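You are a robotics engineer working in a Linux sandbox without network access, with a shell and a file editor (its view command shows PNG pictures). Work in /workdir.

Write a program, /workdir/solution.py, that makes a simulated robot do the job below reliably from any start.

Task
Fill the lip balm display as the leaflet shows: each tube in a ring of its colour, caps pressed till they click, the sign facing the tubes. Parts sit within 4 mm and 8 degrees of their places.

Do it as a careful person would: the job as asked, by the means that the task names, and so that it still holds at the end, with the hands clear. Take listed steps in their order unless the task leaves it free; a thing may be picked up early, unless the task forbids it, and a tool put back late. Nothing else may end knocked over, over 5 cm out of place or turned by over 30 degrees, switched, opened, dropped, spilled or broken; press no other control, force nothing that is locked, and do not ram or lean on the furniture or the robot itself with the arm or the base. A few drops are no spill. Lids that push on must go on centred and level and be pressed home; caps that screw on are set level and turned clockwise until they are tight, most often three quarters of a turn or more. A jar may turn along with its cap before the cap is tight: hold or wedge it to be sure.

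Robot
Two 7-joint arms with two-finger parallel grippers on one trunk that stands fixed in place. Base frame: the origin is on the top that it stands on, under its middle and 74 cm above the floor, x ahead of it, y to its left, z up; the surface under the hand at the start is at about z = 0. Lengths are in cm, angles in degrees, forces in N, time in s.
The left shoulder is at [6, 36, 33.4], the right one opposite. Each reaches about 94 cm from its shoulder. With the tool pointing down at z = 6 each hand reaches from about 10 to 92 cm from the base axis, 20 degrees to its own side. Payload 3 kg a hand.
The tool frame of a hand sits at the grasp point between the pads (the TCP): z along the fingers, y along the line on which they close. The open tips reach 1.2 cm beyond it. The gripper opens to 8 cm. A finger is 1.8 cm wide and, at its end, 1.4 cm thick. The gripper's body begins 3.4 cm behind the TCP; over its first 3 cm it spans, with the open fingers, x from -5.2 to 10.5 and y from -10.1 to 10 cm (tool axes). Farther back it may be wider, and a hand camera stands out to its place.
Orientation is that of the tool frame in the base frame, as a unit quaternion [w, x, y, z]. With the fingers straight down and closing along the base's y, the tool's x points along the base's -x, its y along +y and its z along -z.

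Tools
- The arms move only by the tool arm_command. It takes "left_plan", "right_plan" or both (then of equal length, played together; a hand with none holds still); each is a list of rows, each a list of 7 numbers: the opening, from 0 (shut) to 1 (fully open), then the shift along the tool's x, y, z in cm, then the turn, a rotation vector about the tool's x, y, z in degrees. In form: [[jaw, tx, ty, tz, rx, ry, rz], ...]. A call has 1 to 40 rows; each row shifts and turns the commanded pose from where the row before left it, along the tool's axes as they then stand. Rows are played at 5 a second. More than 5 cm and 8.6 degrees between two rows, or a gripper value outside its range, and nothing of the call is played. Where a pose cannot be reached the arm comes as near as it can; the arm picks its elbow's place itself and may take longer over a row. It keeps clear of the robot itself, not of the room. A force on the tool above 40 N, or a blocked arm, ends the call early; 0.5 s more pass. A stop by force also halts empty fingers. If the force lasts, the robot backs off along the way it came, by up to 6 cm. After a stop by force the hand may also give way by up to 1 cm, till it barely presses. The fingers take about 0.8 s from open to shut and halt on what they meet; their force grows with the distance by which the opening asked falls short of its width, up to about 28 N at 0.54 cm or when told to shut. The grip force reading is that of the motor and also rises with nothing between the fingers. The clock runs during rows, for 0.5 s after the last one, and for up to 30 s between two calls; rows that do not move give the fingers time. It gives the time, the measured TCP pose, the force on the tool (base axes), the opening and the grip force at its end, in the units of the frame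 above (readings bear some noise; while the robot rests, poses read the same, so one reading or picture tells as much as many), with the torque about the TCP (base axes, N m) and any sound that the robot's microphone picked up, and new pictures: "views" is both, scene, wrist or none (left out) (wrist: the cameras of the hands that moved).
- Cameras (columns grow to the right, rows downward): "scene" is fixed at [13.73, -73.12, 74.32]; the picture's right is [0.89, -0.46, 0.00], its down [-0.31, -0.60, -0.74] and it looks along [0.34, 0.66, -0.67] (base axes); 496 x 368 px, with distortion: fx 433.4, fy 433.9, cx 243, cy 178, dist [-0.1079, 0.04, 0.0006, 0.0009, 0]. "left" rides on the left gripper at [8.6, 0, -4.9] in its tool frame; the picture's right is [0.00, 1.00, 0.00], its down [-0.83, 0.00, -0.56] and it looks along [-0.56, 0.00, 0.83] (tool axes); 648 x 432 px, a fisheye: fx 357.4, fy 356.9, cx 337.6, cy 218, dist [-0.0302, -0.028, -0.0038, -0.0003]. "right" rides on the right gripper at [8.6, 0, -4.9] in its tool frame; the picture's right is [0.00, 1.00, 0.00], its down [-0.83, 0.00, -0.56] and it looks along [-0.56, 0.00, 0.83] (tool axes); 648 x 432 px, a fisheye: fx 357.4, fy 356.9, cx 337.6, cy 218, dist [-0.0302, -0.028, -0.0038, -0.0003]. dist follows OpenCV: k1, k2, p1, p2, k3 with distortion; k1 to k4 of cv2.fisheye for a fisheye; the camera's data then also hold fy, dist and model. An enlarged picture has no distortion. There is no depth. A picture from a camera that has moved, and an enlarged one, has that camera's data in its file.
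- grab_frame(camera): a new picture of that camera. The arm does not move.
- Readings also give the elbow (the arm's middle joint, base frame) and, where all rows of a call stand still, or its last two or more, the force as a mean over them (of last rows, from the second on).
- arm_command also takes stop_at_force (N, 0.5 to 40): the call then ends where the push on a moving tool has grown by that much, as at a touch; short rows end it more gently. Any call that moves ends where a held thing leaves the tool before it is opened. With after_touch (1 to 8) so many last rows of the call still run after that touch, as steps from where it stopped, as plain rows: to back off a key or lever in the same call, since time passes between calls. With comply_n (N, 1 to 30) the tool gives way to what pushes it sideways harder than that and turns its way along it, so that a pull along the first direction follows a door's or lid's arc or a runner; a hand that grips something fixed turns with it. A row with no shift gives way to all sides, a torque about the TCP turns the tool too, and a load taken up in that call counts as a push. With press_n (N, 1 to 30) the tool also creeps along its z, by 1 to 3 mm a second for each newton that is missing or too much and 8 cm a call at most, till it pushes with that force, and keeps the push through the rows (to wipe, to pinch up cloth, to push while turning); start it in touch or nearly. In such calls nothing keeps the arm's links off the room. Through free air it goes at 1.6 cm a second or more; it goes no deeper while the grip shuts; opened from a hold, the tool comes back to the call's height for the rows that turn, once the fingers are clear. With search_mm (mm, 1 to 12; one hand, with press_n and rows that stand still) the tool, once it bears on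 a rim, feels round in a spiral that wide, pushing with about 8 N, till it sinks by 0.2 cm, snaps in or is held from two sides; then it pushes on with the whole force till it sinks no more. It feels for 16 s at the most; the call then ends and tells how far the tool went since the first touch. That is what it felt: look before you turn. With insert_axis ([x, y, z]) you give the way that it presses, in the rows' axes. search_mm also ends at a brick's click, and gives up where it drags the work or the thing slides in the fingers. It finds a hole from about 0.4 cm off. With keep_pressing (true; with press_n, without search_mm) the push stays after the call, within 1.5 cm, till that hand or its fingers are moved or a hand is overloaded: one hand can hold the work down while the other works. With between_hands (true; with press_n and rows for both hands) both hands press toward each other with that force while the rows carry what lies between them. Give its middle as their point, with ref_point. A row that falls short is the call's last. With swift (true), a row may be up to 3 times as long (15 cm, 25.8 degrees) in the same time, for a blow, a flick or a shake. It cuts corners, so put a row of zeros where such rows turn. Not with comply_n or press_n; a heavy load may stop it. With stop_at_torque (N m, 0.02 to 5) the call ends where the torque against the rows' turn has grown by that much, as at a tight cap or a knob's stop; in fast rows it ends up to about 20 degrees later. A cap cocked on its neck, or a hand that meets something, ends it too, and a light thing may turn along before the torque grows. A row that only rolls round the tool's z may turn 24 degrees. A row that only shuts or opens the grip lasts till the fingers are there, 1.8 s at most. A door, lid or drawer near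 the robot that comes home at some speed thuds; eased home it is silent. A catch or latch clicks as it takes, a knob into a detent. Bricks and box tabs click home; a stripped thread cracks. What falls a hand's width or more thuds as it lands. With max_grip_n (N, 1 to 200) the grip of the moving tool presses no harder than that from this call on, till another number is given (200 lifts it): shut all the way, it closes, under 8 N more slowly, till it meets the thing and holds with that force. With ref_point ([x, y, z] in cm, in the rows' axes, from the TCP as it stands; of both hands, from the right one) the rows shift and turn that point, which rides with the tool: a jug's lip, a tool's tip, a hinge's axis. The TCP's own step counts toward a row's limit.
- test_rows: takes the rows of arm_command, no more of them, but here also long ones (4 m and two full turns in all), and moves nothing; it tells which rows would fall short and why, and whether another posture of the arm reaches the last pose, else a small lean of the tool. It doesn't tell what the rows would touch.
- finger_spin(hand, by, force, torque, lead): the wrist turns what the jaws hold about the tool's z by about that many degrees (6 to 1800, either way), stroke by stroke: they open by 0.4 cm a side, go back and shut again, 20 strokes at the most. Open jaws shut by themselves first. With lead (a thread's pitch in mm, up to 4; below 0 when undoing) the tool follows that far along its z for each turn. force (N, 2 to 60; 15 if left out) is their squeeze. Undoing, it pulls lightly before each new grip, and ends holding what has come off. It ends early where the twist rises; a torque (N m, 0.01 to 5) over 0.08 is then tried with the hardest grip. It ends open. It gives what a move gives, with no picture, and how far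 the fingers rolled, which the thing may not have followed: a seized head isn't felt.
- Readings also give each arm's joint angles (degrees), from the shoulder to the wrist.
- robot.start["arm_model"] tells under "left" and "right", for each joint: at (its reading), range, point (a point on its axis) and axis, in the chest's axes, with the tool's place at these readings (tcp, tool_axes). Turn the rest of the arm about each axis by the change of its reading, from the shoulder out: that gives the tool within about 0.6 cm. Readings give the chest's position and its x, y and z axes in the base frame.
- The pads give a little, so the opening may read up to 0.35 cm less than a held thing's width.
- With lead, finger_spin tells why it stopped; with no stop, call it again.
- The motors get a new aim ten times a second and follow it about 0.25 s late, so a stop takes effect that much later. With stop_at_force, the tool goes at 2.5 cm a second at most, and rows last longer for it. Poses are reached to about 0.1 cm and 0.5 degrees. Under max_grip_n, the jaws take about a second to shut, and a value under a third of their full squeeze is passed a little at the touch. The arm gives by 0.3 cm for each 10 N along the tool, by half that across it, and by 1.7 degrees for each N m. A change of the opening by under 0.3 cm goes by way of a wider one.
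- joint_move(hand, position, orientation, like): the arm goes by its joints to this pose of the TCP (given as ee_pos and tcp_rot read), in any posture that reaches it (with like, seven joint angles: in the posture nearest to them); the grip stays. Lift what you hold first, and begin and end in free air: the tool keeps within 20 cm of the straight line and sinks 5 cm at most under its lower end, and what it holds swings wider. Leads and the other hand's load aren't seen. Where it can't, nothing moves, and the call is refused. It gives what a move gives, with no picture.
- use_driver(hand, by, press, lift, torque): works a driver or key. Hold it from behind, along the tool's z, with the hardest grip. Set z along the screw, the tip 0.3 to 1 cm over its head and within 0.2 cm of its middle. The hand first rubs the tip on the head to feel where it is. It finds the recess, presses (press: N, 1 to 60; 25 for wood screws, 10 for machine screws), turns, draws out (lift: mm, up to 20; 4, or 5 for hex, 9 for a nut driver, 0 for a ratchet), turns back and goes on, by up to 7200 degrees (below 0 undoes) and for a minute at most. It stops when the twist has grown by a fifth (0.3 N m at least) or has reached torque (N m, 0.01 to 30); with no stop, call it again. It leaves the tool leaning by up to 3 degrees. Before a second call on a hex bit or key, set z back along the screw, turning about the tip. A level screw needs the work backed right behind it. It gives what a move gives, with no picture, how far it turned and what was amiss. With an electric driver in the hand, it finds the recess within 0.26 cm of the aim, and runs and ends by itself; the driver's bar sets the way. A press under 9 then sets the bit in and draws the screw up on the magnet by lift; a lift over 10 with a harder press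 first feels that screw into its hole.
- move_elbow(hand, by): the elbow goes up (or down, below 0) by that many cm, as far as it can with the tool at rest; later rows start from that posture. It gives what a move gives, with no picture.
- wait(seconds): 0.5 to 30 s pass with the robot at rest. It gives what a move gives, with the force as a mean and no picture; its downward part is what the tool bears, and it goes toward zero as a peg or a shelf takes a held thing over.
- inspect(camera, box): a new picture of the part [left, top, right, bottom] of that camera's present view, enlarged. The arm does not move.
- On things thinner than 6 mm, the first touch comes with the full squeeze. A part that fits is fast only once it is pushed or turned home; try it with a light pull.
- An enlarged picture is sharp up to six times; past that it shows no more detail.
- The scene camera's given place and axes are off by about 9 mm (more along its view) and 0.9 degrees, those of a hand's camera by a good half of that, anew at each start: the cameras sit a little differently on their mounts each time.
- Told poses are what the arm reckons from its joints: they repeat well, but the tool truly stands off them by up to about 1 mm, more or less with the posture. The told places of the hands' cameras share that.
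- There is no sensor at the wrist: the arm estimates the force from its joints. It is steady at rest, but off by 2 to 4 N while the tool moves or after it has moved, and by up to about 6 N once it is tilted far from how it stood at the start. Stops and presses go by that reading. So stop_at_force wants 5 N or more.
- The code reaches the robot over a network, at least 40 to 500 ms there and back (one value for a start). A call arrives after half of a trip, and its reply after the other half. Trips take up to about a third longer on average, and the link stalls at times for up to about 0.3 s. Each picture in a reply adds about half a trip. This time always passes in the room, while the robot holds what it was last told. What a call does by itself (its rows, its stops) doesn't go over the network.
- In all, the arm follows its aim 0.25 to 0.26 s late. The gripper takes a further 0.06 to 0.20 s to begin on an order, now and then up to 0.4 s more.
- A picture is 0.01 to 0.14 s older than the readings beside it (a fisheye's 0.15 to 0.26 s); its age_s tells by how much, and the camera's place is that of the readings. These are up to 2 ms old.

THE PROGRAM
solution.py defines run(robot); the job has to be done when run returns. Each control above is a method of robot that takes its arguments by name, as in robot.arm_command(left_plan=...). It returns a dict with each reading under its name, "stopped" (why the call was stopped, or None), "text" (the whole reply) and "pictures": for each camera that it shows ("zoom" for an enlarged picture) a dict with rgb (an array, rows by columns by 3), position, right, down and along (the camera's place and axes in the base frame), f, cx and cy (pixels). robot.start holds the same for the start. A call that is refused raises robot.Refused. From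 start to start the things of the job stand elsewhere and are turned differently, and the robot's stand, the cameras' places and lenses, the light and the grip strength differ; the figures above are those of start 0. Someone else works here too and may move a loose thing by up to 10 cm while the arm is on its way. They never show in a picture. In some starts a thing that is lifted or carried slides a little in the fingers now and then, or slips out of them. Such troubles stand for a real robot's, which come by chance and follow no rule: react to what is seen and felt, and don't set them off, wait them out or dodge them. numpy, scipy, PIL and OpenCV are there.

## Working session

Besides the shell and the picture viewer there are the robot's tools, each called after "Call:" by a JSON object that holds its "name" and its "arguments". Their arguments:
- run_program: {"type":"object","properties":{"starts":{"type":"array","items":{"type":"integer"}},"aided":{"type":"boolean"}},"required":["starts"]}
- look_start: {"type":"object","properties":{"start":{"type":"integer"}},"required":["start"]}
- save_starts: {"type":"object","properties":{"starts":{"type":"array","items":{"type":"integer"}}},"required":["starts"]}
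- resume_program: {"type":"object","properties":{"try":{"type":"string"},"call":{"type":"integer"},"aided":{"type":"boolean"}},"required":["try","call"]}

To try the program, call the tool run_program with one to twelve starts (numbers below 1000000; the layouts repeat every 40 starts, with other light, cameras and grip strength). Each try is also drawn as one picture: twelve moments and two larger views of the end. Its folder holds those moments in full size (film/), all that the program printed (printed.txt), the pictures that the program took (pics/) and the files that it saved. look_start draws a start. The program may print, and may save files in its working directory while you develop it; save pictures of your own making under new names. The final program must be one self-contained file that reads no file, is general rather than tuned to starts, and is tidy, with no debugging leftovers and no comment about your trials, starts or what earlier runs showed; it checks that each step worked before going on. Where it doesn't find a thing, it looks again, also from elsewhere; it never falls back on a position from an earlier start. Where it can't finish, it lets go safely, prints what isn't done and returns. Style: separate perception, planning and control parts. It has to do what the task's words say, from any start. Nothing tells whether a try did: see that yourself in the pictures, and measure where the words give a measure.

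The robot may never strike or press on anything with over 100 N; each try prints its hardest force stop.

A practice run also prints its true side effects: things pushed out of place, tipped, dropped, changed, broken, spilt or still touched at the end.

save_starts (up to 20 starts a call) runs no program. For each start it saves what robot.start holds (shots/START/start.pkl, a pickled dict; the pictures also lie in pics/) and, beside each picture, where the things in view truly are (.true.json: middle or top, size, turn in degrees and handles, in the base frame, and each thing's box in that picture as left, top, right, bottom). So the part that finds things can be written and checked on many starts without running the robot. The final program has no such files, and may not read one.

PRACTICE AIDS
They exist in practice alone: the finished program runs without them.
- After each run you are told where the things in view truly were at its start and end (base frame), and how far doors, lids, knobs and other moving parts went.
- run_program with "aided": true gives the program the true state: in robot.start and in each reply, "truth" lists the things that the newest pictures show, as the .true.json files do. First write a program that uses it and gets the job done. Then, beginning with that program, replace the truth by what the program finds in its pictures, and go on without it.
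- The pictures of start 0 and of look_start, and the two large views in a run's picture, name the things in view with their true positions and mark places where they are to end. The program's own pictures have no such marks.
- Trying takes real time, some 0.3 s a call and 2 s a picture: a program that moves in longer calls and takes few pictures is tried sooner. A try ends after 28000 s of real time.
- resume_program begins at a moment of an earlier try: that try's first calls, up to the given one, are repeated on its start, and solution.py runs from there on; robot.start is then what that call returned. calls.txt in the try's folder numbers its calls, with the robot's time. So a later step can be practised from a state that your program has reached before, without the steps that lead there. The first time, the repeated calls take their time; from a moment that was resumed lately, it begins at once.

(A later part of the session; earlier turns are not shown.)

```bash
            for image, where in zip(maps[z], (to_ring < RING_RADIUS, top & (to_ring > 1.6))):
                kernel = (where & tier).astype(np.float32) / where.sum()
                score = score + 0.5 * cv2.filter2D(image, -1, kernel, borderType=cv2.BORDER_CONSTANT)
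        if score.max() > best[0]:
            cell = np.unravel_index(score.argmax(), Grid.SHAPE)
            best = (score.max(), Block(np.array([*Grid.point(cell), 0.0]), wrap(yaw)))
    return best[1] if best[0] > 0.55 else None


def measure_block(views, block, blockers, rough=False):
    """The block as the rings' outer edges place it, and how well they agree."""
    reaches = (0.7, 0.5, 0.3, 0.2, 0.1, 0.06) if rough else (0.3, 0.2, 0.1, 0.06)
    fit = fit_outline(views, ring_outline, [*block.origin, block.yaw], [1.0, 1.0, 0.1, 5.0], blockers, reaches)
    return Block(fit.values[:3], fit.values[3]), fit.support


def ring_colours(views, block):
    colours = []
    for centre in block.place(RINGS):
        points = circle(centre, *np.eye(3)[:2], 0.9 * RING_RADIUS, 24)[0]
        colours.append(max(COLOURS, key=lambda c: sum(v.sample(v.shade(c), points).sum() for v in views)))
    return colours


def calibrate(camera, views, block):
    """Find how the camera sits on its hand from views of the rings. Gives the block."""
    def outline(values, view):
        camera.mount = values[4:]
        view.remount()
        return ring_outline(values, view)

    fit = fit_outline(views, outline, [*block.origin, block.yaw, *camera.mount],
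                      [1.0, 1.0, 0.1, 5.0] + [0.5] * 3 + [1.0] * 3, [], (0.9, 0.7, 0.5, 0.3, 0.2, 0.1, 0.06))
    camera.mount = fit.values[4:]
    return Block(fit.values[:3], fit.values[3]), fit.support


# --- The sign -------------------------------------------------------------------

def sign_outline(sign, eye):
    """The sign's edges that show from eye, and the rim of its flower."""
    local_eye = (eye - sign.centre) @ sign.axes
    pieces = []
    for k, first, second in product(range(3), (-1, 1), (-1, 1)):
        i, j = (k + 1) % 3, (k + 2) % 3
        line = np.zeros((5 if k == 1 else 30, 3))
        line[:, k] = np.linspace(-1.0, 1.0, len(line)) * (0.5 if k == 1 else 0.95)
        line[:, i], line[:, j] = first, second
        shown = first * local_eye[i] > SIGN_HALF[i] or second * local_eye[j] > SIGN_HALF[j]
        pieces.append((line * SIGN_HALF, np.tile(np.eye(3)[k], (len(line), 1)), np.full(len(line), shown)))
    flower = circle(np.array([0.0, -SIGN_HALF[1], FLOWER_HEIGHT]), *np.eye(3)[::2], FLOWER_RADIUS, 32)
    pieces.append((*flower, np.full(32, unit(local_eye)[1] < -0.2)))
    points, tangents, facing = (np.concatenate(arrays) for arrays in zip(*pieces))
    return sign.centre + points @ sign.axes.T, tangents @ sign.axes.T, facing


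def find_sign(views, scene):
    """The standing sign by its orange flower on a cream face, or None."""
    known = scene.robot + scene.block.shapes() + scene.fitted()
    masks = [view.open_to(scene.robot) for view in views]
    level = TRAY_FLOOR + SIGN_HALF[2]
    plane = Grid.plane(level + FLOWER_HEIGHT)
    orange = np.max([cv2.blur(v.sample(v.shade("orange") * v.open_to(known), plane), (3, 3)) for v in views], 0)
    seeds = plane[::2, ::2][orange[::2, ::2] > 0.5] - FLOWER_HEIGHT * UP
    petals = circle(FLOWER_HEIGHT * UP, *np.eye(3)[::2], 0.75 * FLOWER_RADIUS, 12)[0]
    halo = circle(FLOWER_HEIGHT * UP, *np.eye(3)[::2], 1.5 * FLOWER_RADIUS, 12)[0]
    face = lattice([-6.5, -5.5, 5.5, 6.5], [0.0], np.arange(-2.0, 5.6, 1.5))
    face = np.vstack([face, lattice(np.arange(-5.0, 5.1, 2.0), [0.0], [1.0, 5.2])])
    beside = np.vstack([lattice([-7.6, 7.6], [0.0], np.arange(-2.0, 5.6, 1.5)),
                        lattice(np.arange(-6.0, 6.1, 2.0), [0.0], [7.0])])
    terms = (("orange", petals, 0.4), ("orange", halo, -0.4), ("cream", face, 0.6), ("cream", beside, -0.4))

    def score(centres, yaw):
        axes, total, count = about_z(yaw), 0.0, 0.3
        for view, mask in zip(views, masks):
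            weight = ramp(unit(centres - view.eye) @ axes[:, 1], 0.1, 0.3)
            weight = weight * view.sample(mask, centres[:, None] + petals @ axes.T).mean(1)
            if weight.any():
                for name, local, gain in terms:
                    shown, fits = (view.sample(image, centres[:, None] + (local - [0, SIGN_HALF[1], 0]) @ axes.T)
                                   for image in (mask, view.shade(name)))
                    total = total + gain * weight * (shown * fits).sum(1) / (shown.sum(1) + 1.0)
                count = count + weight
        return total / count + np.zeros(len(centres))

    def best_of(centres, yaws):
        scores = np.array([score(centres, yaw) for yaw in yaws])
        k, n = np.unravel_index(scores.argmax(), scores.shape)
        return scores[k, n], centres[n], yaws[k]

    if not len(seeds):
        return None
    _, centre, yaw = best_of(seeds, np.arange(0.0, 360.0, 10.0))
    steps = np.arange(-0.6, 0.61, 0.15)
    quality, centre, yaw = best_of(centre + lattice(steps, steps, [0.0]), yaw + np.arange(-10.0, 10.1, 1.0))
    return measure_sign(views, Sign(centre, about_z(yaw)), known)[0] if quality > 0.4 else None


def measure_sign(views, sign, blockers):
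    def at(values):
        return Sign(values[:3], about_z(values[3]))

    fit = fit_outline(views, lambda values, view: sign_outline(at(values), view.eye), [*sign.centre, sign.yaw],
                      [0.3, 0.3, 0.05, 2.0], blockers + [sign.holder()])
    return at(fit.values), fit.support


# --- Trays, leaflet and clutter ---------------------------------------------------

def largest_patch(mask):
    labels, count = ndimage.label(mask)
    return labels == np.argmax(np.bincount(labels.ravel())[1:]) + 1 if count else mask


def find_trays(views, scene):
    masks = [view.open_to(scene.large()) for view in views]
    trays = []
    for name in ("yellow", "brown"):
        fits = (mosaic(views, masks, name, TRAY_RIM)[0] > 0.5).astype(np.uint8)
        patch = largest_patch(cv2.morphologyEx(fits, cv2.MORPH_OPEN, Grid.disc(0.8)))
        if patch.sum() * Grid.STEP ** 2 > 100.0:
            centre, size, angle = cv2.minAreaRect(Grid.point(np.argwhere(patch)).astype(np.float32))
            trays.append(Box(np.array([*centre, 0.0]), about_z(angle), np.array([*size, 2 * TRAY_FLOOR]) / 2))
    return trays


def find_leaflet(views, scene):
    """The leaning leaflet, from the straight line where its white face meets the table."""
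    masks = [view.open_to(scene.large()) for view in views]
    white, count = mosaic(views, masks, "white", 0.0)
    white = cv2.morphologyEx(((white > 0.5) & (count > 0.5)).astype(np.uint8), cv2.MORPH_OPEN, Grid.disc(0.6))
    bare = (mosaic(views, masks, "wood", 0.0)[0] > 0.5).astype(np.float32)
    behind = cv2.blur(white.astype(np.float32), (1, 16), anchor=(0, 0))
    before = cv2.blur(bare, (1, 6), anchor=(0, 5))
    border = (white[1:] > white[:-1]) & (behind[1:] > 0.7) & (before[:-1] > 0.5)
    points = Grid.point(np.argwhere(border) + [0.5, 0.0])
    if len(points) < 40:
        return None
    lines = [(yaw, points @ direction(yaw)[:2]) for yaw in np.arange(-20.0, 20.1, 0.5)]
    votes = [(np.abs(depth[:, None] - depth) < 0.3) for _, depth in lines]
    k = int(np.argmax([v.sum(1).max() for v in votes]))
    yaw, depth = lines[k]
    on_line = votes[k][votes[k].sum(1).argmax()]
    if on_line.sum() < 40:
        return None
    axes = about_z(yaw)
    across = spread(Grid.LOW[1], Grid.HIGH[1], Grid.STEP)
    strip = np.stack([np.full_like(across, depth[on_line].mean() + 0.8), across, 0 * across], 1) @ axes.T
    stretch = ndimage.binary_closing((white > 0)[Grid.cell(strip)] | (count < 0.5)[Grid.cell(strip)], np.ones(12))
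    labels = ndimage.label(stretch)[0]
    votes = labels[np.clip(np.searchsorted(across, points[on_line] @ axes[:2, 1]), 0, len(across) - 1)]
    ends = across[labels == np.bincount(votes[votes > 0], minlength=2).argmax()][[0, -1]]
    foot = axes @ [depth[on_line].mean(), ends.mean(), 0.0]
    half = np.array([7.0, np.ptp(ends) / 2 + 0.5, LEAFLET_LENGTH / 2])
    axes = axes @ about_y(LEAFLET_LEAN)
    return Box(foot + axes @ (half * [1, 0, 1]), axes, half)


def find_clutter(views, scene):
    """Cells where no view shows the bare table or a tray's floor behind."""
    masks = [view.open_to(scene.large() + scene.fitted() + [p.shape for p in scene.loose], 0.2) for view in views]
    footprints, below = [], True
    for z in Clutter.LEVELS:
        plane = Grid.plane(z - 0.3)
        bare, count = np.zeros(Grid.SHAPE), np.zeros(Grid.SHAPE)
        for view, mask in zip(views, masks):
            ground = np.minimum(view.shade("wood") + view.shade("yellow") + view.shade("brown"), 1.0)
            values = view.sample(np.dstack([ground * mask, mask]), plane)
            bare += values[..., 0]
            count += values[..., 1]
        taken = ((count > 1.5) & (bare < 0.25 * count) & below).astype(np.uint8)
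        below = cv2.morphologyEx(taken, cv2.MORPH_OPEN, Grid.disc(0.1 + 0.25 * z)) > 0
        footprints.append(below)
    return Clutter(footprints)


# --- Tubes and caps -----------------------------------------------------------------

def silhouette_score(views, masks, kind, colour, centres, axes):
    """How well parts at these places stand out from their ground, from 0 to 1."""
    radius, margin = RADIUS[kind], 0.22
    half = (BODY_LENGTH if kind == "tube" else LENGTH[kind]) / 2
    bodies = centres + axes * (half - LENGTH[kind] / 2)
    arc = np.radians([-60.0, -20.0, 20.0, 60.0])
    stations = np.linspace(-0.75, 0.75, 6 if kind == "tube" else 3)
    total, count = np.zeros(len(centres)), np.zeros(len(centres))
    for view, mask in zip(views, masks):
        sight = unit(view.eye - bodies)
        facing = (sight * axes).sum(1, keepdims=True)
        toward = unit(sight - facing * axes + 1e-6)
        frame = np.stack([toward, np.cross(axes, toward), np.sign(facing) * axes], 1)
        pattern = [(0.0, side, t, 0.0) for side in (-1, 1) for t in stations]
        pattern += [(-end * np.cos(a), np.sin(a), end, 1.0) for end in (-1, 1) for a in arc]
        pattern = np.array(pattern)
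        layers = np.dstack([view.shade(colour), mask])
        inner, outer = (view.sample(layers, bodies[:, None] + (pattern[:, :3] * np.stack(
            [np.full(len(pattern), radius + m)] * 2 + [half + m * pattern[:, 3]], 1)) @ frame)
                        for m in (-margin, margin))
        weight = inner[..., 1] * outer[..., 1]
        contrast = inner[..., 0] - outer[..., 0]
        if kind == "tube":
            weight = weight * ramp(np.abs(facing), 0.99, 0.9)
            weight[(pattern[:, 2] * np.sign(facing) == 1.0)] = 0.0
            necks = centres[:, None] + axes[:, None] * np.array([1.9, 2.2, 2.5])[:, None]
            neck = view.sample(view.shade("white"), necks + 0.6 * toward[:, None]).max(1, keepdims=True)
            contrast = 0.8 * contrast + 0.2 * neck
        total += (weight * contrast).sum(1) / len(pattern)
        count += weight.sum(1) / len(pattern)
    return total / (count + 0.15)


def settle(views, masks, part, fixed_height):
    """The pose near this one whose silhouette fits best."""
    lying = not part.upright
    free = [True, True, not fixed_height, lying, lying and not fixed_height]
    stencil = lattice(*([-1.0, 0.0, 1.0] if f else [0.0] for f in free))
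    turn = 20.0 / LENGTH[part.kind]
    values = np.array([*part.centre, heading(part.axis), angle_between(part.axis, UP)])
    for size in (1.0, 1.0, 1.0, 0.5, 0.5, 0.25):
        trials = values + size * stencil * [0.15, 0.15, 0.15, turn, turn]
        scores = silhouette_score(views, masks, part.kind, part.colour, trials[:, :3], direction(*trials[:, 3:].T))
        values = trials[np.argmax(scores - 1e-3 * np.abs(stencil).sum(1))]
    return replace(part, centre=values[:3], axis=direction(*values[3:]), score=float(scores.max()))


def find_parts(views, scene, near=None, within=np.inf):
    """All loose tubes and caps, standing or lying, that the views show."""
    known = scene.large() + scene.fitted()
    masks = [view.open_to(known) for view in views]
    plane = Grid.plane(0.0)
    area = np.min([shape.distance(plane + UP) for shape in known], axis=0) > 0.5
    if near is not None:
        area &= np.linalg.norm(plane[..., :2] - near[:2], axis=-1) < within
    trials = []
    for colour in ("white", *COLOURS):
        kind = "cap" if colour == "white" else "tube"
        fits = mosaic(views, masks, colour, 1.1)[0].astype(np.float32)
        core, ground = (cv2.GaussianBlur(fits, (0, 0), sigma / Grid.STEP) for sigma in (0.3, 1.4))
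        seeds = plane[area & (core > 0.5) & (core - ground > 0.2)]
        seeds[:, 2] = scene.floor(seeds)
        turns = np.arange(0.0, 360.0 if kind == "tube" else 180.0, 15.0)
        poses = [(UP, LENGTH[kind] / 2, seeds)]
        poses += [(direction(turn), RADIUS[kind], seeds[(np.array(Grid.cell(seeds)) % 2 == 0).all(0)])
                  for turn in turns]
        for axis, height, feet in poses:
            if len(feet):
                centres = feet + height * UP
                scores = silhouette_score(views, masks, kind, colour, centres, np.tile(axis, (len(feet), 1)))
                trials += [Part(kind, colour, c, axis, s) for c, s in zip(centres, scores) if s > 0.22]
    parts = []
    while trials:
        first = max(trials, key=lambda p: p.score)
        group = [p for p in trials if p.colour == first.colour and first.shape.distance(p.centre) < 0.6]
        trials = [p for p in trials if p not in group]
        rivals = [max(kin, key=lambda p: p.score)
                  for kin in ([p for p in group if p.upright == up] for up in (True, False)) if kin]
        part = max((settle(views, masks, p, len(views) < 3) for p in rivals),
                   key=lambda p: p.score + 0.04 * p.upright)
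        if part.score > 0.3 and all(other.shape.distance(part.shape.skin(0.5)).min() > -0.3 for other in parts):
            parts.append(part)
    return parts
E
cd ..; cat > build.py <<'E'
import glob,sys
def source(extra=()):
    return ''.join(open(f).read() for f in sorted(glob.glob('/workdir/dev/src/*.py')))+''.join(open('/workdir/dev/'+f).read() for f in extra)
def lib():
    open('/workdir/dev/sol.py','w').write(source())
if __name__=='__main__':
    lib(); open('/workdir/solution.py','w').write(source(sys.argv[1:]))
E
cat > tsurvey.py <<'E'
import build; build.lib()
from sol import *
import pickle,time,sys
from truth import things
np.set_printoptions(precision=2, suppress=True, linewidth=200)
def q2R(q): return Rotation.from_quat([*q[1:],q[0]]).as_matrix()
def mkview(r,cams,h=None):
    k=list(r['pictures'])[0]; h=h or k
    return View(r['pictures'][k],cams[h],np.array(r[h+'_ee_pos']),q2R(r[h+'_tcp_rot']),r[h+'_finger_gap'])
ROBOT=[Rod(np.array([6,y,20.]),UP,8.,20) for y in (36,-36)]
def survey(s):
    cams={h:Camera() for h in HANDS}
    R=[pickle.load(open(f'/workdir/runs/009_start{s}/s{k}.pkl','rb')) for k in range(8)]
    V=[mkview(r,cams) for r in R]; sc=Scene(ROBOT); T=[time.time()]
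    for h in HANDS: cams[h].table_tint=table_tint([v for v in V if v.camera is cams[h]])
    sc.block=find_block(V,sc); T.append(time.time())
    tr={(t['name'],tuple(t['centre'])):t for r in R for t in r['truth']}.values()
    tb=[t for t in tr if t['name']=='display block'][0]
    print(s,'block',sc.block.origin[:2]-tb['centre'][:2],wrap(sc.block.yaw-tb['yaw']),end=' ')
    # stand-in for the real calibration: block fixed at the truth
    for h in HANDS:
        cam=cams[h]; vs=[v for v in V if v.camera is cam]
        def outline(values, view):
            cam.mount = values[4:]; view.remount(); return ring_outline(values, view)
        f=fit_outline(vs,outline,[*tb['centre'][:2],0,tb['yaw'],0,0,0,0,0,0],[.02,.02,.02,1]+[.5]*3+[1.]*3,[],(0.9,0.7,0.5,0.3,0.2,0.1)); cam.mount=f.values[4:]
        for v in vs: v.remount()
        print(round(f.support,2),end=' ')
    sc.block=Block(f.values[:3],f.values[3]); sc.colours=ring_colours(V,sc.block); print(''.join(c[0] for c in sc.colours),end=' ');T.append(time.time())
    sc.sign=find_sign(V,sc); T.append(time.time()); ts=[t for t in tr if 'sign' in t['name']][0]
    if sc.sign: sc.holder=sc.sign.holder(); print('sign',sc.sign.centre-ts['centre'],round(wrap(sc.sign.yaw-ts['yaw']),1),end=' ')
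    sc.leaflet=find_leaflet(V,sc); sc.trays=find_trays(V,sc); T.append(time.time())
    sc.loose=find_parts(V,sc); T.append(time.time())
    sc.clutter=find_clutter(V,sc); T.append(time.time()); print('t',np.diff(T))
    good=[];bad=[];left=[t for t in tr if 'balm' in t['name'] and 'sign' not in t['name']]
    for p in sc.loose:
        m=[t for t in left if np.linalg.norm(p.centre-t['centre'])<.8 and (p.colour in t['name'] or p.kind=='cap'==t['name'][-3:]) and (t['tilt']<20)==p.upright]
        if m: left.remove(m[0]); good.append((p.score,np.linalg.norm(p.centre-m[0]['centre'])))
        else: bad.append(p)
    good=np.array(good); print('   found',len(good),'min scores',np.sort(good[:,0])[:3],'max err',good[:,1].max().round(2),'missed',[(t['name'],t['centre']) for t in left],'false',[(p.name,p.centre,p.upright,round(p.score,2)) for p in bad])
    return sc,V
def draw(sc,V):
    P=Grid.plane(0.); im=np.zeros(Grid.SHAPE+(3,)); n=np.zeros(Grid.SHAPE)
    for v in V:
        m=v.sample(v.open_to([]),P)*np.exp(-np.linalg.norm(P-v.eye,axis=-1)/2+20); im+=v.sample(v.picture['rgb'].astype(np.float32),P)*m[...,None]; n+=m
    im=im/(n[...,None]+1e-30)
    for k,g in enumerate(sc.clutter.gaps): im[(g<0)&(ndimage.minimum_filter(-g,3)<0)]=[(0,0,255),(0,255,255),(0,255,0),(255,255,0),(255,0,0)][k]
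    for s in sc.solids():
        d=s.distance(P+.6*UP); im[(d<0)&(d>-.3)]=(255,0,255)
    return np.clip(im,0,255).astype(np.uint8)[::-1,::-1,::-1]
if __name__=='__main__':
    ims=[draw(*survey(int(s))) for s in sys.argv[1:]]
    while len(ims)%2: ims.append(ims[0]*0)
    cv2.imwrite('v.png',cv2.resize(np.vstack([np.hstack(ims[i:i+2]) for i in range(0,len(ims),2)]),None,fx=1.6,fy=1.6))
E
python tsurvey.py 0 2 4 9
```

```text
0 block [ 0.  -0.5] -2.0 0.48 0.51 oppogog t [5.05 0.59 1.07 0.64 3.01 0.48]
   found 13 min scores [0.51 0.55 0.56] max err 0.43 missed [('lip balm cap', [45.1, 25.5, 1.6])] false [('white cap', array([39.75, 42.  ,  1.57]), np.True_, 0.38), ('green tube', array([ 26.15, -59.52,   0.5 ]), np.False_, 0.31)]
2 block [-0.5   0.65] 1.0 0.54 0.53 oppogog t [4.4  0.41 0.83 0.67 3.66 0.7 ]
   found 14 min scores [0.44 0.52 0.64] max err 0.63 missed [] false [('white cap', array([63.  , 37.7 ,  0.83]), np.False_, 0.49), ('white cap', array([39.65, 37.2 ,  1.28]), np.False_, 0.39), ('white cap', array([14.65, 50.35,  0.9 ]), np.False_, 0.32), ('white cap', array([26.65, 38.81,  1.28]), np.False_, 0.33), ('green tube', array([ 36.78, -61.2 ,   1.03]), np.False_, 0.37), ('white cap', array([ 9.2 , 50.35,  0.79]), np.False_, 0.31)]
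4 block [ 0.2  -0.55] -1.0 0.53 0.45 oppogog sign [ 0.02 -0.05  0.12] -0.1 t [4.41 0.52 1.86 0.68 3.23 0.52]
   found 9 min scores [0.36 0.38 0.44] max err 0.65 missed [('orange lip balm', [20.3, -1.1, 3.0]), ('purple lip balm', [19.2, 5.2, 3.0]), ('purple lip balm', [28.1, -4.3, 3.0]), ('green lip balm', [38.5, -23.9, 3.5]), ('lip balm cap', [32.6, 3.2, 1.1])] false [('green tube', array([ 37.89, -24.68,   3.27]), np.True_, 0.44), ('purple tube', array([18.5 ,  4.15,  2.7 ]), np.True_, 0.42), ('white cap', array([31.93,  2.2 ,  0.53]), np.False_, 0.45), ('orange tube', array([28.  ,  1.96,  2.55]), np.True_, 0.42), ('purple tube', array([27.1 , -5.25,  2.36]), np.True_, 0.46), ('orange tube', array([19.6 , -2.17,  2.4 ]), np.True_, 0.43)]
9 block [-0.1  0. ] -1.0 0.47 0.47 oppogog sign [-0.01  0.01  0.08] 0.1 t [4.86 0.48 0.94 0.48 4.39 0.5 ]
   found 10 min scores [0.57 0.59 0.64] max err 0.69 missed [('orange lip balm', [20.6, -34.5, 3.0]), ('orange lip balm', [32.1, -45.3, 3.0]), ('orange lip balm', [51.7, -42.1, 3.0]), ('green lip balm', [32.0, -35.0, 3.5])] false [('orange tube', array([ 52.14, -43.45,   2.81]), np.True_, 0.68), ('orange tube', array([ 32.21, -45.93,   3.64]), np.True_, 0.6), ('orange tube', array([ 20.57, -35.52,   3.34]), np.True_, 0.45), ('white cap', array([ 60.4 , -62.6 ,   1.35]), np.True_, 0.38), ('white cap', array([39.76, 46.92,  1.28]), np.False_, 0.47), ('white cap', array([12.5 , 59.92,  0.98]), np.False_, 0.36), ('white cap', array([15.8 , 59.85,  1.2 ]), np.False_, 0.37), ('white cap', array([ 42.85, -29.78,   1.7 ]), np.False_, 0.47), ('white cap', array([18.22, 59.85,  1.2 ]), np.False_, 0.34), ('white cap', array([ 8.46, 60.  ,  0.83]), np.False_, 0.3), ('white cap', array([10.61, 60.  ,  0.76]), np.False_, 0.3), ('white cap', array([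 43.06, -24.35,   2.04]), np.True_, 0.35), ('white cap', array([19.85, 59.77,  1.35]), np.False_, 0.31), ('white cap', array([68.15, 61.  ,  0.75]), np.False_, 0.34), ('white cap', array([ 27.65, -61.51,   1.47]), np.False_, 0.33), ('white cap', array([31.15, 59.92,  1.2 ]), np.False_, 0.31), ('white cap', array([ 57.31, -61.94,   1.28]), np.False_, 0.31)]
```

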